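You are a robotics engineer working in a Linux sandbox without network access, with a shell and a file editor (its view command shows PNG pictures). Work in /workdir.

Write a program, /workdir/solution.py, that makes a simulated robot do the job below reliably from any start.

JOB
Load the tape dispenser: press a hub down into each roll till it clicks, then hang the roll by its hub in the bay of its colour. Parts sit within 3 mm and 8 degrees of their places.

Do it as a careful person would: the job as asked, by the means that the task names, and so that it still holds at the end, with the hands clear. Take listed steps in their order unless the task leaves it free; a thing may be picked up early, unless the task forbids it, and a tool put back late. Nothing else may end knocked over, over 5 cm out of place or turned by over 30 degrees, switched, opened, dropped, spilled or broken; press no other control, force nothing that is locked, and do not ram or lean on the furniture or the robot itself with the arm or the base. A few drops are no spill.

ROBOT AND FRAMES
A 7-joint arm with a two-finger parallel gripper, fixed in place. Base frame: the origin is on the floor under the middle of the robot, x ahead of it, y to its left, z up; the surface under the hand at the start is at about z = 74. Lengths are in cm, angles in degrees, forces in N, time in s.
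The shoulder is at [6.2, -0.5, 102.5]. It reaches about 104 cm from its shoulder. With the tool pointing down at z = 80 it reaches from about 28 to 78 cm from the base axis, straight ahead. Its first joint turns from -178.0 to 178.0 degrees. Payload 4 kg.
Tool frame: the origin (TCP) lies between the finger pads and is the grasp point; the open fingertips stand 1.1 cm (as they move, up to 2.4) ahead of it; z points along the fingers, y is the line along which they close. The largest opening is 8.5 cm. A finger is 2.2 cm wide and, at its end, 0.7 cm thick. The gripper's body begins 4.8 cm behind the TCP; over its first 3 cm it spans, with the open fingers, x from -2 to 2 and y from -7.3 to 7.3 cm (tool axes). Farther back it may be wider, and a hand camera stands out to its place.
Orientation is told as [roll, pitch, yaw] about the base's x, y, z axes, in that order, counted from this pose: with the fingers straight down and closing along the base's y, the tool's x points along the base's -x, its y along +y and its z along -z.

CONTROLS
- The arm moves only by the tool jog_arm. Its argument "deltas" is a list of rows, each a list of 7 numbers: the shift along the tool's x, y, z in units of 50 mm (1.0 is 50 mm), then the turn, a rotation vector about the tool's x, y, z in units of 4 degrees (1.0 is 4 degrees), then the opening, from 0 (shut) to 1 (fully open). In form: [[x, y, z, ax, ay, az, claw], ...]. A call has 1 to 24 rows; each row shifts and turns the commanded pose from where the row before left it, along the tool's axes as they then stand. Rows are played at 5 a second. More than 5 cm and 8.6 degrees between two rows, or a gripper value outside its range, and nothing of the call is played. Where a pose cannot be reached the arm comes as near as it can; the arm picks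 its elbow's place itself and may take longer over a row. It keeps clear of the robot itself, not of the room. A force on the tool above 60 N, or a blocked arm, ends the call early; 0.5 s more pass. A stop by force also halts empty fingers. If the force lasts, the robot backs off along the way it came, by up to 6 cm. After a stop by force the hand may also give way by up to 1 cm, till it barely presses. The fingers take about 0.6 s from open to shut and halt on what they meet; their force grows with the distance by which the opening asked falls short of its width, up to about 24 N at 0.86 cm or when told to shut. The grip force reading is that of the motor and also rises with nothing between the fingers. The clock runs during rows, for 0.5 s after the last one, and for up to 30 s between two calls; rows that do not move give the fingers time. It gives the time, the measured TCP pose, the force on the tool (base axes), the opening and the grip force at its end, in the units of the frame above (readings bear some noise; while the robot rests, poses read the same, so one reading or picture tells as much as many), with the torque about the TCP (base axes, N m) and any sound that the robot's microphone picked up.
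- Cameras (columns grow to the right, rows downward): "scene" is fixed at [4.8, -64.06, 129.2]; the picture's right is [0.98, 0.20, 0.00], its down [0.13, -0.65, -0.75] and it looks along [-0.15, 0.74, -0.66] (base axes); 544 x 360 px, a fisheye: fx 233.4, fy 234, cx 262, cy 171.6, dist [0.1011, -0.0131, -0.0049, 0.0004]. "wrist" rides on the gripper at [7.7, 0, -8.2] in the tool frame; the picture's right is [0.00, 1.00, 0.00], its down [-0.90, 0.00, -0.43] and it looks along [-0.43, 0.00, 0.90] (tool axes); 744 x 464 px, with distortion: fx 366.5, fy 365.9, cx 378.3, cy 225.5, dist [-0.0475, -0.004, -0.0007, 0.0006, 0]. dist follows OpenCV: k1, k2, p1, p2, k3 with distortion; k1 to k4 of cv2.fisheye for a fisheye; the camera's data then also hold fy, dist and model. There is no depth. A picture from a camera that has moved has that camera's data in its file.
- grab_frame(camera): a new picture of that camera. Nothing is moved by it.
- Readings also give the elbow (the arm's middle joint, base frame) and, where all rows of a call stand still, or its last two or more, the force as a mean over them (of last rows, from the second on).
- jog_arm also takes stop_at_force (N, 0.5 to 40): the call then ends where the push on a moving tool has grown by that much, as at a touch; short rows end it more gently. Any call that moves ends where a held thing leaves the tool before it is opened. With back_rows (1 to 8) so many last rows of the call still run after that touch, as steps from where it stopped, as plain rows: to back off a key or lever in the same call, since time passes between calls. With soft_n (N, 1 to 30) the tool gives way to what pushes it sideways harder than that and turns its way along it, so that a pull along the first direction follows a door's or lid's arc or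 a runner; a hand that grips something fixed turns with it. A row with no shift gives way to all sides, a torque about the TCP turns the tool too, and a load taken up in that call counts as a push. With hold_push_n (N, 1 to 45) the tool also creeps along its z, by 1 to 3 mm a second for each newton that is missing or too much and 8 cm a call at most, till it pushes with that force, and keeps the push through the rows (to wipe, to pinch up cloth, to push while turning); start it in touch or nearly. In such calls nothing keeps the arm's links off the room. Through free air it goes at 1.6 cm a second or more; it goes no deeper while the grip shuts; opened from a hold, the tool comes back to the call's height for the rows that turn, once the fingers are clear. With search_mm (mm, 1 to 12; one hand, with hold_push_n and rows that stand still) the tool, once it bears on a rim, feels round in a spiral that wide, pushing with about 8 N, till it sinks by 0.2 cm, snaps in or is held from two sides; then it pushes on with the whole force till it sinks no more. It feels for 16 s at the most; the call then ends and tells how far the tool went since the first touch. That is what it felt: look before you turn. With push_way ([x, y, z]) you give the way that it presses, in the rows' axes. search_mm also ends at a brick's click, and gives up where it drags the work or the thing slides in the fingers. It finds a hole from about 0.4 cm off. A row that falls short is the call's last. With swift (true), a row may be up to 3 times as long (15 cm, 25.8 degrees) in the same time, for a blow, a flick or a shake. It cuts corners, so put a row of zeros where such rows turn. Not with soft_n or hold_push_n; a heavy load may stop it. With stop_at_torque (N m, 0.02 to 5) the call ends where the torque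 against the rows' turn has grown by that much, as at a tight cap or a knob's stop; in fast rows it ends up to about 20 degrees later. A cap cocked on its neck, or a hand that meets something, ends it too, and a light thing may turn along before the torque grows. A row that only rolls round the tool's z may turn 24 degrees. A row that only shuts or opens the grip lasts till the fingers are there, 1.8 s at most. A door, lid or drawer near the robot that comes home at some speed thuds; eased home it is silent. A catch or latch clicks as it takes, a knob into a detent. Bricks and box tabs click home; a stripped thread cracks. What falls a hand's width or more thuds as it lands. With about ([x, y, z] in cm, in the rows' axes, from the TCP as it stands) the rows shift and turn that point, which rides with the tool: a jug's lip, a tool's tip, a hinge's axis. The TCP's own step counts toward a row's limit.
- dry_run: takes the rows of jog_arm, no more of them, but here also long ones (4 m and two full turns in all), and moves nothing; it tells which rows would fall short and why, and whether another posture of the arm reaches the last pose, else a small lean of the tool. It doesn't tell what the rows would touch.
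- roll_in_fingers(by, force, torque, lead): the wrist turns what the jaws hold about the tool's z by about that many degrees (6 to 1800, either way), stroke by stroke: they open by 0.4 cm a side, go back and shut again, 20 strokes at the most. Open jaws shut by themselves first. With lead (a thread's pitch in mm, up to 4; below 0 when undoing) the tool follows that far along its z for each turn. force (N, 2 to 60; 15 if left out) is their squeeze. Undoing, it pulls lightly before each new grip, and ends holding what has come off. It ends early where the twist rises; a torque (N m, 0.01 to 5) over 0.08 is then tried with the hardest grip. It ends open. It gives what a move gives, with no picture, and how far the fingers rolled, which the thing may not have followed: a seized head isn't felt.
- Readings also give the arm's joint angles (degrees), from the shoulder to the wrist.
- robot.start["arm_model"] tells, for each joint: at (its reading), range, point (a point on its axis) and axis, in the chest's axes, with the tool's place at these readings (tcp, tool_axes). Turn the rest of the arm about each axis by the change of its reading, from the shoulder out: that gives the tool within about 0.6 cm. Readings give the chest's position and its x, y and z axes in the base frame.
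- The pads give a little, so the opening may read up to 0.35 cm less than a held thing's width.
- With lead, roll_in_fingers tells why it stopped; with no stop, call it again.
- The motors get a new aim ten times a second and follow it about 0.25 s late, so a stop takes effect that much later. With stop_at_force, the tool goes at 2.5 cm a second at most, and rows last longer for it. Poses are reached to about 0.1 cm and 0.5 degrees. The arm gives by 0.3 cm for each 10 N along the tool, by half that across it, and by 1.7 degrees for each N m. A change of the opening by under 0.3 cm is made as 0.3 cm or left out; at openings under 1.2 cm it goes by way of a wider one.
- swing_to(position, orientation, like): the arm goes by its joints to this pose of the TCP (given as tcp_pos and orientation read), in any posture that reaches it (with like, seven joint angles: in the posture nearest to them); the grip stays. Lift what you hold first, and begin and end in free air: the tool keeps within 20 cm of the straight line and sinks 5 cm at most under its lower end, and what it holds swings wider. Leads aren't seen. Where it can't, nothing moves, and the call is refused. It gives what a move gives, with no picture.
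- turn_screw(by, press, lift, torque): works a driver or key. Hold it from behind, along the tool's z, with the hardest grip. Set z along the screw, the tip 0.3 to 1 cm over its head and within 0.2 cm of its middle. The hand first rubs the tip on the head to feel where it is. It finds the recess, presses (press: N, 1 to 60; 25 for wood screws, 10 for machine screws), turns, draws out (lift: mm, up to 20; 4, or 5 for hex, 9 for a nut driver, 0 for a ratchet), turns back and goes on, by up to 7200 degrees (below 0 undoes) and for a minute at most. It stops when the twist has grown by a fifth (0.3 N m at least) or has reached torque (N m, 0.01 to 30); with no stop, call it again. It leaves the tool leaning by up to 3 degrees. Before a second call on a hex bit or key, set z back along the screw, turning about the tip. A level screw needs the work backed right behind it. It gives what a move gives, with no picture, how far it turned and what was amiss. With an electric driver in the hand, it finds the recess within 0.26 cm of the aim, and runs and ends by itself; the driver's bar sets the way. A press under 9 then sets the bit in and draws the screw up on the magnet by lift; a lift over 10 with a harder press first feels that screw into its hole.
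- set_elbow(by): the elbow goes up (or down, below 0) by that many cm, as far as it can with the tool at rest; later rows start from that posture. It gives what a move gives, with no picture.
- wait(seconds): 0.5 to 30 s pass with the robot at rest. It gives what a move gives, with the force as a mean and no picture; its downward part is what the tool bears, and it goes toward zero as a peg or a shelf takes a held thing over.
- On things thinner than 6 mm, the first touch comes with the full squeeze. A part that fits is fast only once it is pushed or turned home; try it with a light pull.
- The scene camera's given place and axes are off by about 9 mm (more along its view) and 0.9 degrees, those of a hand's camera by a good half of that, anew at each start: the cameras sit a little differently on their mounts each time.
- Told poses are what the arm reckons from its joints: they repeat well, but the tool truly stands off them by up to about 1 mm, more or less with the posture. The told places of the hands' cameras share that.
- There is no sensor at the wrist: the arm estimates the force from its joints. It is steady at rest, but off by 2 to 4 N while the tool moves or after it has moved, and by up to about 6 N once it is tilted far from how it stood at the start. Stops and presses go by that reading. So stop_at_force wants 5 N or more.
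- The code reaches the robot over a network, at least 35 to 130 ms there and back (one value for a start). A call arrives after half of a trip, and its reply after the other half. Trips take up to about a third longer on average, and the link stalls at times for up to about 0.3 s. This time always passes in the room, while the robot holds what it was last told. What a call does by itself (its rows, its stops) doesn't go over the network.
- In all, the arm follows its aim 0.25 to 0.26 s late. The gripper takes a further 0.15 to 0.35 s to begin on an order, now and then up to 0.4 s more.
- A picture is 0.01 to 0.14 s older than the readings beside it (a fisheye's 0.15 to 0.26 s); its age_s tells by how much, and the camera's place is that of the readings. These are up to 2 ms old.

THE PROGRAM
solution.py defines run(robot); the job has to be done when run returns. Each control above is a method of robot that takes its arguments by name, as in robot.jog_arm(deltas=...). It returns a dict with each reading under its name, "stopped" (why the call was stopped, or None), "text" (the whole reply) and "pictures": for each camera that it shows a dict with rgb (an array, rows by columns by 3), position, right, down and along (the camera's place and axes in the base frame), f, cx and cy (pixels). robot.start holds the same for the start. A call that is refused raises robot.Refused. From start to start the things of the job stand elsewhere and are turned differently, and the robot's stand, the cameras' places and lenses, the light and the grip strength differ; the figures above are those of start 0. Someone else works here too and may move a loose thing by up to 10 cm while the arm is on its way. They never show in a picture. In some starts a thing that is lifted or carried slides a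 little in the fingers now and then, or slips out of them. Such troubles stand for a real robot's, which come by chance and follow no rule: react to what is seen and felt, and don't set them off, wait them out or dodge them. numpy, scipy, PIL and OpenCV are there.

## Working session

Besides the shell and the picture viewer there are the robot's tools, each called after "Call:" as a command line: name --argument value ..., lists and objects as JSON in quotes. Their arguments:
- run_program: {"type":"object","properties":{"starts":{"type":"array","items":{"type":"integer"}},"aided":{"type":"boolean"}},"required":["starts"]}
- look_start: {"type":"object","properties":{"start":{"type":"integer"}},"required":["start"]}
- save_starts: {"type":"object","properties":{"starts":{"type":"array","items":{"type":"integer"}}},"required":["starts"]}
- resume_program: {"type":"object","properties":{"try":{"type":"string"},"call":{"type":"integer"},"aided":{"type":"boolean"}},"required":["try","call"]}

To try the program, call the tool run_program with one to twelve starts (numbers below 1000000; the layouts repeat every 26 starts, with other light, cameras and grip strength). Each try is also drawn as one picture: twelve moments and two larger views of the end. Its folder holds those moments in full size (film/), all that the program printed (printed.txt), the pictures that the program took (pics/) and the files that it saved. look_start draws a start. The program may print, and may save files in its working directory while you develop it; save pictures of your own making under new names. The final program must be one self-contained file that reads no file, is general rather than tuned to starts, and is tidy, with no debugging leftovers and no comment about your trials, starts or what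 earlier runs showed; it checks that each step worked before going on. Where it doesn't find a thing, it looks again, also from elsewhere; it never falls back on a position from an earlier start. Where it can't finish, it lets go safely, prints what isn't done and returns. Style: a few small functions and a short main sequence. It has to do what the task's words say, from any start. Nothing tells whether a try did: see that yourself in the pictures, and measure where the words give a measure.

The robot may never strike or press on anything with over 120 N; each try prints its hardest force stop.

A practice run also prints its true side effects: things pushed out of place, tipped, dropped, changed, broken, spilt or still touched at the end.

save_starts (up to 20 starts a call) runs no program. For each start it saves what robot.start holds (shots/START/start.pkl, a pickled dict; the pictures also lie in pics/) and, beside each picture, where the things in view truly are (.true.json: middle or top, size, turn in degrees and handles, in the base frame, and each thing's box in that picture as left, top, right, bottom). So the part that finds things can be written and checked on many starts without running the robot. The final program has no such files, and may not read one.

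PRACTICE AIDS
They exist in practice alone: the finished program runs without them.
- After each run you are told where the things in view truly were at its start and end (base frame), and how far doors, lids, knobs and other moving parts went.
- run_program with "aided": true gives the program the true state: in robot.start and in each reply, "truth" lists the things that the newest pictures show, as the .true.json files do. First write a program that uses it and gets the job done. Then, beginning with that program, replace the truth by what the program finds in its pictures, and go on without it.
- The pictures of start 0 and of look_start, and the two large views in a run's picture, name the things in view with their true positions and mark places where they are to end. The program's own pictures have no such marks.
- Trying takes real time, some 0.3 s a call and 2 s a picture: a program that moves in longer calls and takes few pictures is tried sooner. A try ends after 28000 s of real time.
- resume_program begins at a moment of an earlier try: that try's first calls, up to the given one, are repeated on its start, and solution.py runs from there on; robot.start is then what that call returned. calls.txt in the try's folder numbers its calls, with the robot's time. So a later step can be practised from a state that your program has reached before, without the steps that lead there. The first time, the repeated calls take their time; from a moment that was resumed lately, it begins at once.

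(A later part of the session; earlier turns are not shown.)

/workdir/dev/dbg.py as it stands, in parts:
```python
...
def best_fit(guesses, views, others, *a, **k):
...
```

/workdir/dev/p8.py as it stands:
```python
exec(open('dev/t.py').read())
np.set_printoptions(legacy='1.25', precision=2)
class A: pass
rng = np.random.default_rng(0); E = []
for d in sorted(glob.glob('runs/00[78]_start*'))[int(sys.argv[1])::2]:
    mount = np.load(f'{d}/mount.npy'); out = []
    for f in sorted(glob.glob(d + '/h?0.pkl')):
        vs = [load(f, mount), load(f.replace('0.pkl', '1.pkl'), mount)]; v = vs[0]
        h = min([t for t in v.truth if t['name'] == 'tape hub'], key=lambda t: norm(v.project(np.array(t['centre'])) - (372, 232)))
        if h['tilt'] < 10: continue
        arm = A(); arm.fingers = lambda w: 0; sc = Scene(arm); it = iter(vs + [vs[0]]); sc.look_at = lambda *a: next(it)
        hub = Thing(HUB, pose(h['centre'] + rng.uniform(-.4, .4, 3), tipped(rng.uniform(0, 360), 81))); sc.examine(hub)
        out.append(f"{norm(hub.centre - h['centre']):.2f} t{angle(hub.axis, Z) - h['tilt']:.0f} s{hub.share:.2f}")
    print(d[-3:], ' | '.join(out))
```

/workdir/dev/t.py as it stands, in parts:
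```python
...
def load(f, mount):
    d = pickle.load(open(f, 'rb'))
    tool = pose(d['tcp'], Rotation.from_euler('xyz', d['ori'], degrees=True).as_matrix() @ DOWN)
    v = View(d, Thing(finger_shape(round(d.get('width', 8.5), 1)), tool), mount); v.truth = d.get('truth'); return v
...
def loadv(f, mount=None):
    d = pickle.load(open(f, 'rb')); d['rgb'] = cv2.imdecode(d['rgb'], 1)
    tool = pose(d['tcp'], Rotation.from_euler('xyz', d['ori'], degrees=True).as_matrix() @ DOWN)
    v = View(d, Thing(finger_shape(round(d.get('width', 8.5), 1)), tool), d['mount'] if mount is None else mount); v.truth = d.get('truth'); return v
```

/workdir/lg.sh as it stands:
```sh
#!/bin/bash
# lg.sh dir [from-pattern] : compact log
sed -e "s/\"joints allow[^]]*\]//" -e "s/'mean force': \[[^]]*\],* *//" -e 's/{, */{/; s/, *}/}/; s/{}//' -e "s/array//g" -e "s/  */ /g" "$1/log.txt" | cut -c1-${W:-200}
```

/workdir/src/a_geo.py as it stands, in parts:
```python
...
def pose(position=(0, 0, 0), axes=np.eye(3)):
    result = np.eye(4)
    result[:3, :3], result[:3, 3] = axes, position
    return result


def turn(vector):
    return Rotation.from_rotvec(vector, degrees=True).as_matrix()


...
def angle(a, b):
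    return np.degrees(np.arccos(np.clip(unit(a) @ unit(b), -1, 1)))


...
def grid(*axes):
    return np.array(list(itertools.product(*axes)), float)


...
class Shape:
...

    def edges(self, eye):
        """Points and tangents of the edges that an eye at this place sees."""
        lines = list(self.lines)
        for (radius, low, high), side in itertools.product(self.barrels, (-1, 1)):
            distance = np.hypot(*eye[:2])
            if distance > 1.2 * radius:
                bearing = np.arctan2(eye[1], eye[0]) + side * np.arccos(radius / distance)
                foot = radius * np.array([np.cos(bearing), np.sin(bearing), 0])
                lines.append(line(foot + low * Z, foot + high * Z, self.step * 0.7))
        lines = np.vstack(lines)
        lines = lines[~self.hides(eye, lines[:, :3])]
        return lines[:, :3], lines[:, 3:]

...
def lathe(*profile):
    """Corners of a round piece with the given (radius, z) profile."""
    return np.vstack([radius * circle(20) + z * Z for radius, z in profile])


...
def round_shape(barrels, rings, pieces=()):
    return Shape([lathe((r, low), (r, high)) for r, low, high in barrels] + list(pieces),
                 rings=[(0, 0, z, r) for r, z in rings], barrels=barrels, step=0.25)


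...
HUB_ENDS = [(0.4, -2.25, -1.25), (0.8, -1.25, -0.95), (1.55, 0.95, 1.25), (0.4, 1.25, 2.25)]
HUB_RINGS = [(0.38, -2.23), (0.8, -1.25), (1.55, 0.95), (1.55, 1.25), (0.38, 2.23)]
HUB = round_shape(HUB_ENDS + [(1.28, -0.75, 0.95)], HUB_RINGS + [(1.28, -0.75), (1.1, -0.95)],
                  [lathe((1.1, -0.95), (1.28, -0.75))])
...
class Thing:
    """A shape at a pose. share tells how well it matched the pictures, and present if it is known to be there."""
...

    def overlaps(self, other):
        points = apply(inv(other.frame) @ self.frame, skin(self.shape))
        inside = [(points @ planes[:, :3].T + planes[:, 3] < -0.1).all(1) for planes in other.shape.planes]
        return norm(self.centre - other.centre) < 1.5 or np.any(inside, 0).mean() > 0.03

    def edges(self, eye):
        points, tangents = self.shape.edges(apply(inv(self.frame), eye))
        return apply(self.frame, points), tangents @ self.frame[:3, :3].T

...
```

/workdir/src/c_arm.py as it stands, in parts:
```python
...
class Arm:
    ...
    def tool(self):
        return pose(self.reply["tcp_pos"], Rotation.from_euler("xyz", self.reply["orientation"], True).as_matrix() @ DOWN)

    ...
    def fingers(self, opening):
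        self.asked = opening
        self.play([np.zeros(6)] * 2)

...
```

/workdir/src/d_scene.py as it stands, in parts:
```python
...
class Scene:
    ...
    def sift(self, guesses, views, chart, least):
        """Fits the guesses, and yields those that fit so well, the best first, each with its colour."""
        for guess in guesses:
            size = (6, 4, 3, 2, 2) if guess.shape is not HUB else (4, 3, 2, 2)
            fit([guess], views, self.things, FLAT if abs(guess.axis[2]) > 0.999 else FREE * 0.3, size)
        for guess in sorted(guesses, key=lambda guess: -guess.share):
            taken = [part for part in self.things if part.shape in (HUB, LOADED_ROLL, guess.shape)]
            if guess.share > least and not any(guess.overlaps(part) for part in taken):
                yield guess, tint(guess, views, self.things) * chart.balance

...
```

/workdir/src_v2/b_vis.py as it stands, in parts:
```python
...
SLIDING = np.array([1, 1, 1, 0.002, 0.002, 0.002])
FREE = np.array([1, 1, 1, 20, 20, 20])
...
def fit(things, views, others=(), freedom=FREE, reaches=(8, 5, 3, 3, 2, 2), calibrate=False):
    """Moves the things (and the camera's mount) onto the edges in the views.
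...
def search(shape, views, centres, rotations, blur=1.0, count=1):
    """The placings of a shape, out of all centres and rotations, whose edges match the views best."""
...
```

```bash
cd /workdir; cat > dev/h5.py <<'E'
exec(open('dev/t.py').read())
np.set_printoptions(legacy='1.25', precision=2)
O=[x for x in pickle.load(open('/tmp/held.pk','rb')) if x['n']=='HUB' and x['tilt']<4 and x['ax'][2]>0.99 and x['c'][2]>80][::2]
def mk(rings, ends=HUB_ENDS):
    return round_shape(ends + [(1.28, -0.75, 0.95)], rings + [(1.28, -0.75), (1.1, -0.95)], [lathe((1.1, -0.95), (1.28, -0.75))])
V={'old':HUB,
 'tip.3':mk([(0.3,-2.25),(0.8,-1.25),(1.55,0.95),(1.55,1.25),(0.3,2.25)]),
 'tip.3+base':mk([(0.3,-2.25),(0.8,-1.25),(1.55,0.95),(1.55,1.25),(0.3,2.25),(0.4,1.26)]),
 'tip.33':mk([(0.33,-2.25),(0.8,-1.25),(1.55,0.95),(1.55,1.25),(0.33,2.25)]),
}
for name in list(V)[int(sys.argv[1])::2]:
    S=V[name]; R=[]
    for x in O:
        v=loadv(f"{x['d']}/v{x['v']:03}.pk"); tool=v.fingers.frame; others=[v.fingers]
        right=best_fit([Thing(S,pose(x['c']))],[v],others,SLIDING,(6,4,3,2)); fit([right],[v],others,SLIDING+(0,0,0,.5,.5,.5),(3,3,2,2))
        slides=np.arange(-1.2,1.3,0.1); centres=right.centre+2*grid(slides,[0],slides)@tool[:3,:3].T
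        rot=[turn(by*tool[:3,1]) for by in range(-90,91,6)]
        g=search(S,[v],centres,rot,blur=2,count=6); first=angle(g[0].axis,Z)
        for t in g: fit([t],[v],others,FREE,(4,3,3,2,2,2))
        wrong=max([t.share for t in g if angle(t.axis,Z)>14]+[0]); good=max([t.share for t in g if angle(t.axis,Z)<8]+[0])
        R.append((right.share,wrong,good,first,*(right.centre-x['true'])))
    R=np.array(R); print(name,len(R),'right',np.percentile(R[:,0],[0,10,50]),'wrong-right',np.percentile(R[:,1]-R[:,0],[50,90,100]),'found',(R[:,2]>R[:,1]).mean().round(2),'search first ok',(R[:,3]<10).mean().round(2),'err',R[:,4:].mean(0),R[:,4:].std(0))
E
time (python dev/h5.py 0 > /tmp/a0 2>&1 & python dev/h5.py 1 > /tmp/a1 2>&1; wait); cat /tmp/a0 /tmp/a1; W=170 ./lg.sh runs/014_start136 | grep -B12 -A8 "fit HUB view 33" | grep -v " off \[\|look " | cut -c1-150
```

```text
old 73 right [0.47 0.56 0.65] wrong-right [-0.1   0.07  0.14] found 0.58 search first ok 0.22 err [-0.01  0.02 -0.  ] [0.07 0.05 0.09]
tip.3+base 73 right [0.57 0.68 0.74] wrong-right [-0.24 -0.11 -0.05] found 0.97 search first ok 0.7 err [-0.02  0.01  0.02] [0.09 0.05 0.11]
tip.3 73 right [0.56 0.66 0.73] wrong-right [-0.22 -0.07 -0.  ] found 0.96 search first ok 0.49 err [-0.02  0.01  0.02] [0.09 0.05 0.11]
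tip.33 73 right [0.55 0.6  0.68] wrong-right [-0.17 -0.02  0.05] found 0.9 search first ok 0.47 err [-0.01  0.01  0.01] [0.08 0.05 0.11]
[329] < lower -0.14
[330] #126 jog 2 [61.74, -26.43, 77.08] F [-0.4, 1.1, -0.6] w 3.02 
[333] #127 jog 9 [61.8, -26.34, 84.16] F [0.2, 1.3, -0.8] w 3.02 
[333] > deliver
[340] fit HUB view 32 share 0.54 [63.23 30.93 85.53] [ 0. -0. 1.] moved [-0.04 0.04 -0.07] 0.0 ('err', ([0.03, 0.03, 0.03]))
[340] fit HUB view 32 share 0.74 [63.67 31.11 85.09] [-0.26 -0.12 0.96] moved [-0.03 -0.02 0.23] 1.6 ('err', ([ 0.47, 0.21, -0.41]))
[340] fit ROLL view 32 share 0.77 [63.35 30.9 77.14] [-0. 0. 1.] moved [ 0.05 -0.03 0. ] 0.0 ('err', ([0.05, 0. , 0.04]))
[340] > back_off
[351] fit HUB view 33 share 0.54 [63.01 31.09 85.87] [-0. -0. 1.] moved [-0.15 0.3 0.22] 0.0 ('err', ([ 0.11, -0.21, -0.23]))
[351] fit HUB view 33 share 0.64 [62.97 31.19 85.93] [ 0.03 -0.1 0.99] moved [-0.01 0.1 0.33] 5.7 ('err', ([ 0.07, -0.11, -0.17]))
[351] fit ROLL view 33 share 0.71 [63.25 30.89 77.14] [-0. 0. 1.] moved [-0.1 -0.01 0. ] 0.0 ('err', ([-0.05, -0.01, 0.04]))
[351] > lower_held 1.3
[354] #135 jog 10 12 [62.78, 31.47, 83.96] F [-0.1, 1.0, -0.5] w 3.02 
[354] fit HUB view 34 share 0.65 [63.28 30.82 81.21] [0. 0. 1.] moved [ 0.02 -0.04 0.06] 0.0 ('err', ([ 0.08, -0.18, -0.19]))
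[359] #137 jog 21 8 [62.82, 31.59, 80.94] F [0.1, 0.6, 0.6] w 3.02 
real	0m39.596s
user	1m15.439s
sys	0m2.908s
```

```bash
cd /workdir; python - <<'E'
p='src/a_geo.py'; s=open(p).read()
s=s.replace("HUB_RINGS = [(0.38, -2.23), (0.8, -1.25), (1.55, 0.95), (1.55, 1.25), (0.38, 2.23)]","HUB_RINGS = [(0.3, -2.25), (0.8, -1.25), (1.55, 0.95), (1.55, 1.25), (0.4, 1.26), (0.3, 2.25)]")
i=s.index("    def overlaps("); j=s.index("    def edges(self, eye):\n        points, tangents = self.shape")
s=s[:i]+s[j:]
open(p,'w').write(s)
p='src/d_scene.py'; s=open(p).read()
s=s.replace("not any(guess.overlaps(part) for part in taken)","all(norm(guess.centre - part.centre) > 3.5 for part in taken)")
open(p,'w').write(s)
E
(python dev/p7.py 0 > /tmp/a0 2>&1 & python dev/p7.py 1 > /tmp/a1 2>&1; wait); cat /tmp/a0 /tmp/a1 | grep -v "roll block" | cut -c54-200
(python dev/p8.py 0 > /tmp/a0 2>&1 & python dev/p8.py 1 > /tmp/a1 2>&1; wait); cat /tmp/a0 /tmp/a1
python - <<'E'
import json,glob,numpy as np
m=[]
for d in sorted(glob.glob('/workdir/runs/0*_start*/v00[0-5].pk')): pass
import pickle
for d in sorted(glob.glob('/workdir/runs/01[467]_start*')):
    H={tuple(t['centre']) for v in range(6) for t in pickle.load(open(f'{d}/v{v:03}.pk','rb'))['truth'] if t['name']=='tape hub'}
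    H=np.array(list(H)); D=np.linalg.norm(H[:,None]-H,axis=2); m.append(D[D>0.5].min().round(1))
print(sorted(set(m)))
E
```

```text
0.83, 0.2), (0.81, 0.2), (0.64, 0.1), (0.53, 0.2)]
(0.83, 0.2), (0.8, 0.1), (0.68, 0.2), (0.62, 0.2)]
0.78, 0.4), (0.74, 0.3), (0.61, 0.2), (0.52, 0.3), (0.51, 42.5)]
(0.76, 0.2), (0.65, 0.1), (0.59, 0.3), (0.45, 0.5)]
(0.83, 0.2), (0.82, 0.1), (0.79, 0.2), (0.7, 0.2)]
(0.75, 0.2), (0.68, 0.1), (0.68, 0.1), (0.59, 0.1)]
(0.83, 0.2), (0.77, 0.1), (0.65, 0.0), (0.51, 0.1)]
(0.88, 0.2), (0.83, 0.2), (0.74, 0.2), (0.45, 0.3)]
(0.79, 0.1), (0.76, 0.2), (0.75, 0.2), (0.5, 0.4)]
0.78, 0.2), (0.78, 0.2), (0.58, 0.4), (0.51, 0.2)]
(0.82, 0.2), (0.81, 0.2), (0.8, 0.2), (0.73, 0.2)]
(0.83, 0.1), (0.82, 0.2), (0.76, 0.1), (0.57, 0.1)]
.82, 0.2), (0.73, 0.2), (0.57, 0.1), (0.47, 0.2)]
rt3 0.12 t1 s0.88 | 0.11 t-0 s0.87 | 0.17 t1 s0.86 | 0.12 t-1 s0.72
105 0.11 t-0 s0.90 | 0.09 t0 s0.70 | 0.07 t0 s0.72
109 0.11 t1 s0.62 | 0.17 t-1 s0.82 | 0.26 t-0 s0.77
114 0.20 t1 s0.87 | 0.21 t-1 s0.79 | 0.21 t-0 s0.84
120 0.12 t-0 s0.87 | 0.17 t-0 s0.87 | 0.10 t0 s0.86 | 0.11 t0 s0.82
125 0.06 t1 s0.83 | 0.20 t-1 s0.76 | 0.13 t-0 s0.83 | 0.05 t1 s0.76
129 0.16 t0 s0.86 | 0.17 t-0 s0.79 | 0.10 t1 s0.88 | 0.13 t-1 s0.90
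104 0.07 t1 s0.83 | 0.07 t-1 s0.88 | 0.09 t0 s0.81 | 0.11 t0 s0.83
106 0.15 t-0 s0.87 | 0.26 t1 s0.83 | 0.22 t-0 s0.83
111 0.25 t-0 s0.83 | 0.15 t1 s0.67 | 0.10 t0 s0.83 | 0.12 t1 s0.84
116 0.25 t-1 s0.88 | 0.20 t-0 s0.85 | 0.12 t-0 s0.89 | 0.07 t-1 s0.80
121 0.03 t1 s0.69 | 0.21 t-0 s0.82 | 0.09 t1 s0.78
128 0.15 t-0 s0.86 | 0.18 t-1 s0.65 | 0.13 t-1 s0.85 | 0.06 t-3 s0.68
[np.float64(5.6), np.float64(6.2), np.float64(6.6), np.float64(7.5), np.float64(8.0), np.float64(9.4), np.float64(9.6), np.float64(11.2), np.float64(11.9), np.float64(12.5), np.float64(13.0)]
```

```bash
cd /workdir; cat mk.sh; wc -l src/*.py; cat src/a_geo.py src/b_vis.py
```

```text
#!/bin/bash
cd /workdir; if [ "$1" = final ]; then cat src/*.py > solution.py; else cat src/*.py dev/dbg.py "$@" > solution.py; fi; python -m py_compile solution.py
  262 src/a_geo.py
  170 src/b_vis.py
  213 src/c_arm.py
  276 src/d_scene.py
  124 src/e_plan.py
  232 src/f_job.py
 1277 total
"""Load the tape dispenser: press a hub into each roll, then hang each roll in the bay of its colour.

The parts are found by fitting their outlines to pictures of the wrist camera. Each grip is chosen
so that both the pick and the turned-over set-down are in reach and clear of everything else.
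Lengths are in cm, angles in degrees, and poses are 4 x 4 matrices in the base frame.
"""
import functools
import itertools

import cv2
import numpy as np
from numpy.linalg import inv, norm
from scipy.optimize import linear_sum_assignment
from scipy.spatial import ConvexHull
from scipy.spatial.transform import Rotation

TABLE = 74.0
X, Y, Z = np.eye(3)
DOWN = np.diag([-1.0, 1.0, -1.0])
OVER = np.diag([-1.0, 1.0, -1.0, 1.0])
RANDOM = np.random.default_rng(0)


class Setback(Exception):
    """A step did not work out and has to be tried afresh."""


# ---------------------------------------------------------------- poses

def pose(position=(0, 0, 0), axes=np.eye(3)):
    result = np.eye(4)
    result[:3, :3], result[:3, 3] = axes, position
    return result


def turn(vector):
    return Rotation.from_rotvec(vector, degrees=True).as_matrix()


def shifted(frame, by):
    return pose(by) @ frame


def apply(frame, points):
    return points @ frame[..., :3, :3].swapaxes(-1, -2) + (
        frame[..., None, :3, 3] if frame.ndim > 2 else frame[:3, 3])


def unit(vectors):
    return vectors / (norm(vectors, axis=-1, keepdims=True) + 1e-9)


def angle(a, b):
    return np.degrees(np.arccos(np.clip(unit(a) @ unit(b), -1, 1)))


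def tipped(heading, tilt):
    """Axes whose z leans from upright by tilt, towards heading."""
    return turn(heading * Z) @ turn(tilt * Y)


def headings(step, tilt=0, span=360):
    return [tipped(heading, tilt) for heading in np.arange(-span / 2, span / 2, step)]


def grid(*axes):
    return np.array(list(itertools.product(*axes)), float)


def around(centre, reach, step, heights=(0,)):
    offsets = np.arange(-reach, reach + 1e-6, step)
    return centre + grid(offsets, offsets, heights)


def spread(start, end, step):
    """Evenly spaced points between two points, without the ends."""
    count = max(1, round(norm(np.subtract(end, start)) / step))
    return np.linspace(start, end, 2 * count + 1)[1::2]


# ---------------------------------------------------------------- shapes of the parts and the hand

class Shape:
    """A solid made of convex pieces, with the edges that show in a picture.

    loops are closed polygons, rings are circles (x, y, z, radius) about z, and barrels are
    cylinders (radius, from z, to z) whose outline depends on where they are seen from.
    """

    def __init__(self, pieces, loops=(), rings=(), barrels=(), step=0.3):
        self.pieces, self.barrels, self.step = pieces, barrels, step
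        self.planes = [np.unique(ConvexHull(piece).equations.round(5), axis=0) for piece in pieces]
        self.radius = norm(np.vstack(pieces), axis=1).max()
        self.lines = [np.empty((0, 6))]
        for loop in loops:
            self.lines += [line(a, b, step) for a, b in zip(loop, np.roll(loop, 1, 0))]
        for *centre, radius in rings:
            rim = circle(max(12, round(2 * np.pi * radius / step)))
            self.lines.append(np.hstack([centre + radius * rim, np.cross(Z, rim)]))

    def edges(self, eye):
        """Points and tangents of the edges that an eye at this place sees."""
        lines = list(self.lines)
        for (radius, low, high), side in itertools.product(self.barrels, (-1, 1)):
            distance = np.hypot(*eye[:2])
            if distance > 1.2 * radius:
                bearing = np.arctan2(eye[1], eye[0]) + side * np.arccos(radius / distance)
                foot = radius * np.array([np.cos(bearing), np.sin(bearing), 0])
                lines.append(line(foot + low * Z, foot + high * Z, self.step * 0.7))
        lines = np.vstack(lines)
        lines = lines[~self.hides(eye, lines[:, :3])]
        return lines[:, :3], lines[:, 3:]

    def hides(self, eye, points, margin=-0.02):
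        """Which of the points lie behind this solid, grown by the margin."""
        hidden = np.zeros(len(points), bool)
        for planes in self.planes:
            outside = planes[:, :3] @ eye + planes[:, 3] - margin
            rate = (points - eye) @ planes[:, :3].T + 1e-9
            enter = np.where(rate < 0, -outside / rate, 0).max(1)
            hidden |= enter < np.where(rate > 0, -outside / rate, 1).min(1).clip(max=1)
        return hidden


def line(start, end, step):
    points = spread(start, end, step)
    return np.hstack([points, np.tile(unit(np.subtract(end, start)), (len(points), 1))])


def circle(count):
    bearings = np.arange(count) * 2 * np.pi / count
    return np.stack([np.cos(bearings), np.sin(bearings), 0 * bearings], 1)


def lathe(*profile):
    """Corners of a round piece with the given (radius, z) profile."""
    return np.vstack([radius * circle(20) + z * Z for radius, z in profile])


def rectangle(xs, ys, z):
    return grid(xs, ys, [z])[[0, 1, 3, 2]]


def round_shape(barrels, rings, pieces=()):
    return Shape([lathe((r, low), (r, high)) for r, low, high in barrels] + list(pieces),
                 rings=[(0, 0, z, r) for r, z in rings], barrels=barrels, step=0.25)


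def block_shape(depth, width, height, holes=()):
    xs, ys = (-depth / 2, depth / 2), (-width / 2, width / 2)
    return Shape([grid(xs, ys, (0, height))], [rectangle(xs, ys, z) for z in (0, height)], holes, step=width / 20)


def dispenser_shape():
    """x runs along the row of bays and y away from the cutter bar; the origin is under the base."""
    pieces = [grid((-11.3, 11.3), (-5.9, 5.9), (0, 0.8)), grid((-10.9, 10.9), (-5.5, -4.0), (0, 3.6))]
    loops = [rectangle((-11.3, 11.3), (-5.9, 5.9), 0.65), rectangle((-10.8, 10.8), (-5.3, -4.2), 3.7)]
    half_cheek = np.array([(0, 3.75), (0.44, 3.75), (0.44, 4.65), (0.85, 5.05), (1.3, 5.05), (1.65, 4.65), (3, 0.8)])
    for x in BAYS:
        loops.append(rectangle((x - 1.2, x + 1.2), (-3.65, 5.45), 0.82))
        for side in (-1, 1):
            faces = (x + 1.4 * side, x + 2.15 * side)
            pieces.append(grid(faces, (SEAT[1] - 0.44, SEAT[1] + 0.44), (0.8, 3.75)))
            outline = np.vstack([half_cheek[1:], half_cheek[:0:-1] * (-1, 1)]) + (SEAT[1], 0)
            loops += [np.insert(outline, 0, face, 1) for face in faces]
            for way in (-1, 1):
                horn = np.vstack([half_cheek[2:], (0.44, 0.8)]) * (way, 1) + (SEAT[1], 0)
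                pieces.append(np.vstack([np.insert(horn, 0, face, 1) for face in faces]))
    return Shape(pieces, loops, step=0.8)


def leaflet_shape():
    """The origin is at the middle of the foot of the sheet, which leans back along x."""
    sheet = np.array([(0, -21, 0), (0, 21, 0), (14.3, 21, 26.3), (14.3, -21, 26.3)])
    return Shape([np.vstack([sheet, grid([19.3], (-21, 21), [0])])], [sheet], step=1.0)


def fingertip(opening):
    """How far the fingertips stand ahead of the TCP; they swing forward as they close."""
    return 2.41 - 1.3 * (max(opening - 1.6, 0) / 6.9) ** 2


@functools.cache
def finger_shape(opening):
    gap, tip = opening / 2, fingertip(opening)
    pad = np.vstack([grid((-1.1, 1.1), (gap, gap + 0.72), [tip]),
                     grid((-1.1, 1.1), (gap, gap + 0.85), [tip - 1.2])])
    shank = np.vstack([pad[4:], grid((-1.15, 1.15), (gap, gap + 1.55), [tip - 3.9])])
    links = np.vstack([shank[4:], grid((-1.95, 1.95), (gap, gap + 1.2), [tip - 4.5]),
                       grid((-1.3, 1.3), [gap + 3], [tip - 4.6]), grid((-2, 2), (0.5, 6), [-8.5])])
    return Shape([piece * (1, side, 1) for piece in (pad, shank, links) for side in (-1, 1)])


def hand_points(*openings):
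    """The surface of the whole hand, with the fingers at each of these openings."""
    return np.vstack([skin(WRIST), *(skin(finger_shape(round(opening, 1))) for opening in openings)])


@functools.cache
def skin(shape, step=0.9):
    """Points all over the surface of a shape, closer together near its origin."""
    points = []
    for piece in shape.pieces:
        for a, b, c in piece[ConvexHull(piece).simplices]:
            count = int(max(norm(a - b), norm(b - c), norm(c - a)) / step * 2) + 2
            u, v = grid(*[np.linspace(0, 1, count)] * 2).T
            points.append((a + np.outer(u, b - a) + np.outer(v, c - a))[u + v < 1.001])
    points = np.vstack(points)
    size = step * np.where(norm(points, axis=1) < 6, 0.7, 1.8)[:, None]
    first = np.unique(np.hstack([np.floor(points / size), size]), axis=0, return_index=True)[1]
    return np.vstack([points[first], *shape.pieces])


BAYS = (-8.1, -2.7, 2.7, 8.1)
SEAT = np.array([0, 1.8, 4.15])
HOLES = grid((-4.6, 4.6), (-4.6, 4.6), [1.6])
HUB_ENDS = [(0.4, -2.25, -1.25), (0.8, -1.25, -0.95), (1.55, 0.95, 1.25), (0.4, 1.25, 2.25)]
HUB_RINGS = [(0.3, -2.25), (0.8, -1.25), (1.55, 0.95), (1.55, 1.25), (0.4, 1.26), (0.3, 2.25)]
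HUB = round_shape(HUB_ENDS + [(1.28, -0.75, 0.95)], HUB_RINGS + [(1.28, -0.75), (1.1, -0.95)],
                  [lathe((1.1, -0.95), (1.28, -0.75))])
ROLL = round_shape([(2.8, -0.95, 0.95)], [(2.8, -0.95), (2.8, 0.95), (1.42, -0.95), (1.42, 0.95)])
LOADED_ROLL = round_shape(HUB_ENDS + [(2.8, -0.95, 0.95)], HUB_RINGS + [(2.8, -0.95), (2.8, 0.95), (1.42, -0.95)])
MAT = block_shape(56, 62, 0.6)
ROLL_BLOCK = block_shape(16, 16, 1.6)
HUB_BLOCK = block_shape(12, 12, 1.4, [(x, y, 1.4, 0.5) for x, y in grid((-3.3, 3.3), (-3.3, 3.3))])
DISPENSER = dispenser_shape()
LEAFLET = leaflet_shape()
WRIST = Shape([grid((-2, 2), (-3.8, 3.8), (-6.5, -8)), lathe((3.9, -8), (4.0, -14), (4.8, -15), (4.8, -24)),
               lathe((5.5, -24), (5.5, -35)), grid((-5.3, 0), (-2, 2), (-7.9, -14)), grid((3, 8.8), (-2.3, 2.3), (-8.6, -12))])
SURROUNDINGS = Shape([grid((-40, 35), (42, 80), (0, 9)), grid((-40, 35), (-48, -80), (0, 9))])


class Thing:
    """A shape at a pose. share tells how well it matched the pictures, and present if it is known to be there."""

    def __init__(self, shape, frame):
        self.shape, self.frame, self.share, self.present = shape, frame, 0.0, True

    @property
    def centre(self):
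        return self.frame[:3, 3]

    @property
    def axis(self):
        return self.frame[:3, 2]

    @property
    def level(self):
        return abs(self.axis[2]) > 0.98

    def sits_in(self, frames, within=0.6):
        return any(norm(self.centre - frame[:3, 3]) < within and angle(self.axis, frame[:3, 2]) < 10 for frame in frames)

    def edges(self, eye):
        points, tangents = self.shape.edges(apply(inv(self.frame), eye))
        return apply(self.frame, points), tangents @ self.frame[:3, :3].T

    def hides(self, eye, points, margin):
        back = inv(self.frame)
        return self.shape.hides(apply(back, eye), apply(back, points), margin)


# ---------------------------------------------------------------- seeing

FLAT = np.array([1, 1, 0.002, 0.002, 0.002, 10])
SLIDING = np.array([1, 1, 1, 0.002, 0.002, 0.002])
FREE = np.array([1, 1, 1, 20, 20, 20])


class View:
    """An undistorted picture of the wrist camera. mount is the camera's error, shared by all views."""

    def __init__(self, picture, fingers, mount):
        self.lens = np.array([[picture["f"], 0, picture["cx"]], [0, picture["fy"], picture["cy"]], [0, 0, 1]])
        axes = Rotation.from_matrix(np.array([picture[k] for k in ("right", "down", "along")]).T).as_matrix()
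        self.told, self.mount, self.fingers = pose(picture["position"], axes), mount, fingers
        size = picture["rgb"].shape[1::-1]
        maps = cv2.initUndistortRectifyMap(self.lens, np.array(picture["dist"]), None, self.lens, size, cv2.CV_32FC1)
        self.image = cv2.GaussianBlur(cv2.remap(picture["rgb"].astype(np.float32), *maps, cv2.INTER_CUBIC), (0, 0), 0.7)
        self.mask_fingers()

    def mask_fingers(self):
        free = np.pad(np.ones(np.subtract(self.image.shape[:2], 8), np.uint8), 4)
        for piece in self.fingers.shape.pieces:
            corners = self.project(apply(self.fingers.frame, piece)).round().astype(np.int32)
            cv2.fillConvexPoly(free, cv2.convexHull(corners), 0)
        self.free = cv2.erode(free, np.ones((9, 9), np.uint8))

    @property
    def frame(self):
        return self.told @ self.mount

    @property
    def eye(self):
        return self.frame[:3, 3]

    def project(self, points):
        rays = apply(inv(self.frame), points) @ self.lens.T
        return rays[..., :2] / np.maximum(rays[..., 2:], 0.1)

    def normals(self, points, tangents):
        return unit(self.project(points + 0.01 * tangents) - self.project(points))[:, ::-1] * (1, -1)

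    def shows(self, pixels):
        return sample(self.free, pixels) > 0

    def directions(self, blur):
        """Per pixel: how clearly an edge runs there (as a vector at twice its angle), and if it is in view."""
        smooth = cv2.GaussianBlur(self.image, (0, 0), blur)
        gx, gy = (cv2.Sobel(smooth, cv2.CV_32F, *order, scale=1 / 8) for order in ((1, 0), (0, 1)))
        slope = np.sqrt((gx * gx + gy * gy).sum(2)) + 1e-3
        crisp = cv2.morphologyEx(slope, cv2.MORPH_TOPHAT, np.ones((2 * round(2 * blur) + 1,) * 2, np.uint8))
        weight = self.free * crisp / (crisp + 2 / blur) / slope ** 2
        return np.dstack([(gx * gx - gy * gy).sum(2) * weight, 2 * (gx * gy).sum(2) * weight, self.free]).astype(np.float32)

    def nearest_edges(self, pixels, normals, reach):
        """Signed distance from each pixel, along its normal, to the likeliest edge, and that edge's strength."""
        steps = np.arange(-reach - 3, reach + 3.01, 0.5)
        profile = sample(self.image, pixels[:, None] + steps[:, None] * normals[:, None])
        slope = norm(profile[:, 2:] - profile[:, :-2], axis=2)
        left, middle, right = slope[:, 4:-6], slope[:, 5:-5], slope[:, 6:-4]
        peaks = np.where((middle >= left) & (middle > right), middle - np.minimum(slope[:, :-10], slope[:, 10:]), 0).clip(0)
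        best = np.arange(len(pixels)), (peaks / (peaks + 10) * np.exp(-(steps[6:-6] / reach) ** 2)).argmax(1)
        between = 0.25 * (left[best] - right[best]) / np.minimum(left[best] - 2 * middle[best] + right[best], -1e-6)
        return steps[6:-6][best[1]] + between.clip(-0.25, 0.25), peaks[best]


def sample(image, pixels):
    """Values of an image at pixel positions; zero outside of it."""
    flat = np.resize(pixels.astype(np.float32).clip(-9, 9999), (pixels.size // 2048 + 1, 1024, 2))
    values = cv2.remap(image, flat, None, cv2.INTER_LINEAR).reshape(-1, *image.shape[2:])
    return values[:pixels.size // 2].reshape(pixels.shape[:-1] + image.shape[2:])


def visible(points, thing, view, others):
    """Which of a thing's points are in the view and not behind one of the others."""
    seen = view.shows(view.project(points))
    for other in others:
        if other is not thing and norm(other.centre - thing.centre) < other.shape.radius + thing.shape.radius + 10:
            seen &= ~other.hides(view.eye, points, -0.05)
    return seen


def edge_equations(thing, view, others, reach):
    """Weighted linear equations for small motions of the thing and of the camera that meet the edges."""
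    points, tangents = thing.edges(view.eye)
    seen = visible(points, thing, view, others)
    points, tangents = points[seen], tangents[seen]
    pixels, normals = view.project(points), view.normals(points, tangents)
    gaps, strength = view.nearest_edges(pixels, normals, reach)
    slope = np.stack([((view.project(points + 0.01 * axis) - pixels) * normals).sum(1) / 0.01 for axis in (X, Y, Z)], 1)
    axes = view.frame[:3, :3]
    own = np.hstack([slope, np.radians(np.cross(points - thing.centre, slope))])
    camera = -np.hstack([slope @ axes, np.radians(np.cross(points - view.eye, slope)) @ axes])
    weights = strength / (strength + 4) / (1 + (3 * gaps / reach) ** 2)
    return own, camera, gaps, weights, (strength > 2.5) & (abs(gaps) < 1)


def fit(things, views, others=(), freedom=FREE, reaches=(8, 5, 3, 3, 2, 2), calibrate=False):
    """Moves the things (and the camera's mount) onto the edges in the views.

    Each thing's share becomes the part of its visible edges that the pictures confirm.
    """
    size = 6 * len(things) + 6
    scale = np.hstack([np.tile(freedom, len(things)), np.full(6, 1.0 if calibrate else 1e-6)])
    for reach in reaches:
        matrix, vector = np.diag(scale ** -2.0), np.zeros(size)
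        for i, thing in enumerate(things):
            parts = [edge_equations(thing, view, others, reach) for view in views]
            own, camera, gaps, weights, confirmed = (np.concatenate(part) for part in zip(*parts))
            rows = np.zeros((len(gaps), size))
            rows[:, 6 * i:6 * i + 6], rows[:, -6:] = own, camera
            matrix += rows.T * weights @ rows
            vector += rows.T @ (weights * gaps)
            thing.share = confirmed.sum() / (len(confirmed) + 10)
        steps = np.linalg.solve(matrix, vector).reshape(-1, 6)
        for thing, step in zip(things, steps):
            thing.frame = pose(thing.centre + step[:3], turn(step[3:]) @ thing.frame[:3, :3])
        views[0].mount[:] = views[0].mount @ pose(steps[-1, :3], turn(steps[-1, 3:]))


def search(shape, views, centres, rotations, blur=1.0, count=1):
    """The placings of a shape, out of all centres and rotations, whose edges match the views best."""
    if not len(centres):
        return []
    scores, maps = np.zeros((len(centres), len(rotations))), [view.directions(blur) for view in views]
    tiles = np.unique(np.floor((centres - centres.min(0)) / 14), axis=0, return_inverse=True)[1].ravel()
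    for tile, (j, axes) in itertools.product(range(tiles.max() + 1), enumerate(rotations)):
        places = centres[tiles == tile]
        thing, total, weight = Thing(shape, pose(places.mean(0), axes)), 0, 0
        for view, directions in zip(views, maps):
            if angle(thing.centre - view.eye, view.frame[:3, 2]) < 50:
                points, tangents = thing.edges(view.eye)
                some = np.linspace(0, len(points) - 1, min(len(points), 90)).astype(int)
                u, v = view.normals(points[some], tangents[some]).T
                found = sample(directions, view.project(points[some] - thing.centre + places[:, None]))
                total += (found[..., 0] @ (u * u - v * v) + found[..., 1] @ (2 * u * v)) / len(some)
                weight += found[..., 2].mean(1)
        scores[tiles == tile, j] = total / (weight + 0.5)
    result = []
    while len(result) < count and scores.max() > 0:
        i, j = np.unravel_index(scores.argmax(), scores.shape)
        result.append(Thing(shape, pose(centres[i], rotations[j])))
        scores[np.ix_(norm(centres - centres[i], axis=1) < 1, norm(np.array(rotations) - rotations[j], axis=(1, 2)) < 0.7)] = 0
    return result


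def best_fit(guesses, views, others, freedom, reaches=(4, 3, 3, 2, 2, 2)):
    """Fits each guess, then some variations of the best one, and returns the one that fits best."""
    for guess in guesses:
        fit([guess], views, others, freedom, reaches)
    first = max(guesses, key=lambda guess: guess.share)
    changes = np.vstack([np.eye(6), -np.eye(6)]) * (0.25, 0.25, 0.25, 8, 8, 0) * (freedom > 0.1)
    nearby = [Thing(first.shape, pose(first.centre + c[:3], turn(c[3:]) @ first.frame[:3, :3])) for c in changes if c.any()]
    for guess in nearby:
        fit([guess], views, others, freedom, reaches)
    return max([first] + nearby, key=lambda guess: guess.share)


def colours(views, points):
    """The median colour of each point over the views that show it."""
    pixels = [view.project(points) for view in views]
    found = np.sort([np.where(view.shows(at)[:, None], sample(view.image, at), np.inf) for view, at in zip(views, pixels)], 0)
    middle = np.isfinite(found).sum(0, keepdims=True) // 2
    return np.nan_to_num(np.take_along_axis(found, middle, 0)[0], posinf=0)


def tint(part, views, others):
    """The median colour of what the views show of a round part."""
    points = apply(part.frame, skin(part.shape, 0.5) * (0.8, 0.8, 1))
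    found = [sample(view.image, view.project(points))[visible(points, part, view, others)] for view in views]
    return np.median(np.vstack([np.zeros(3), *found]), 0)
```

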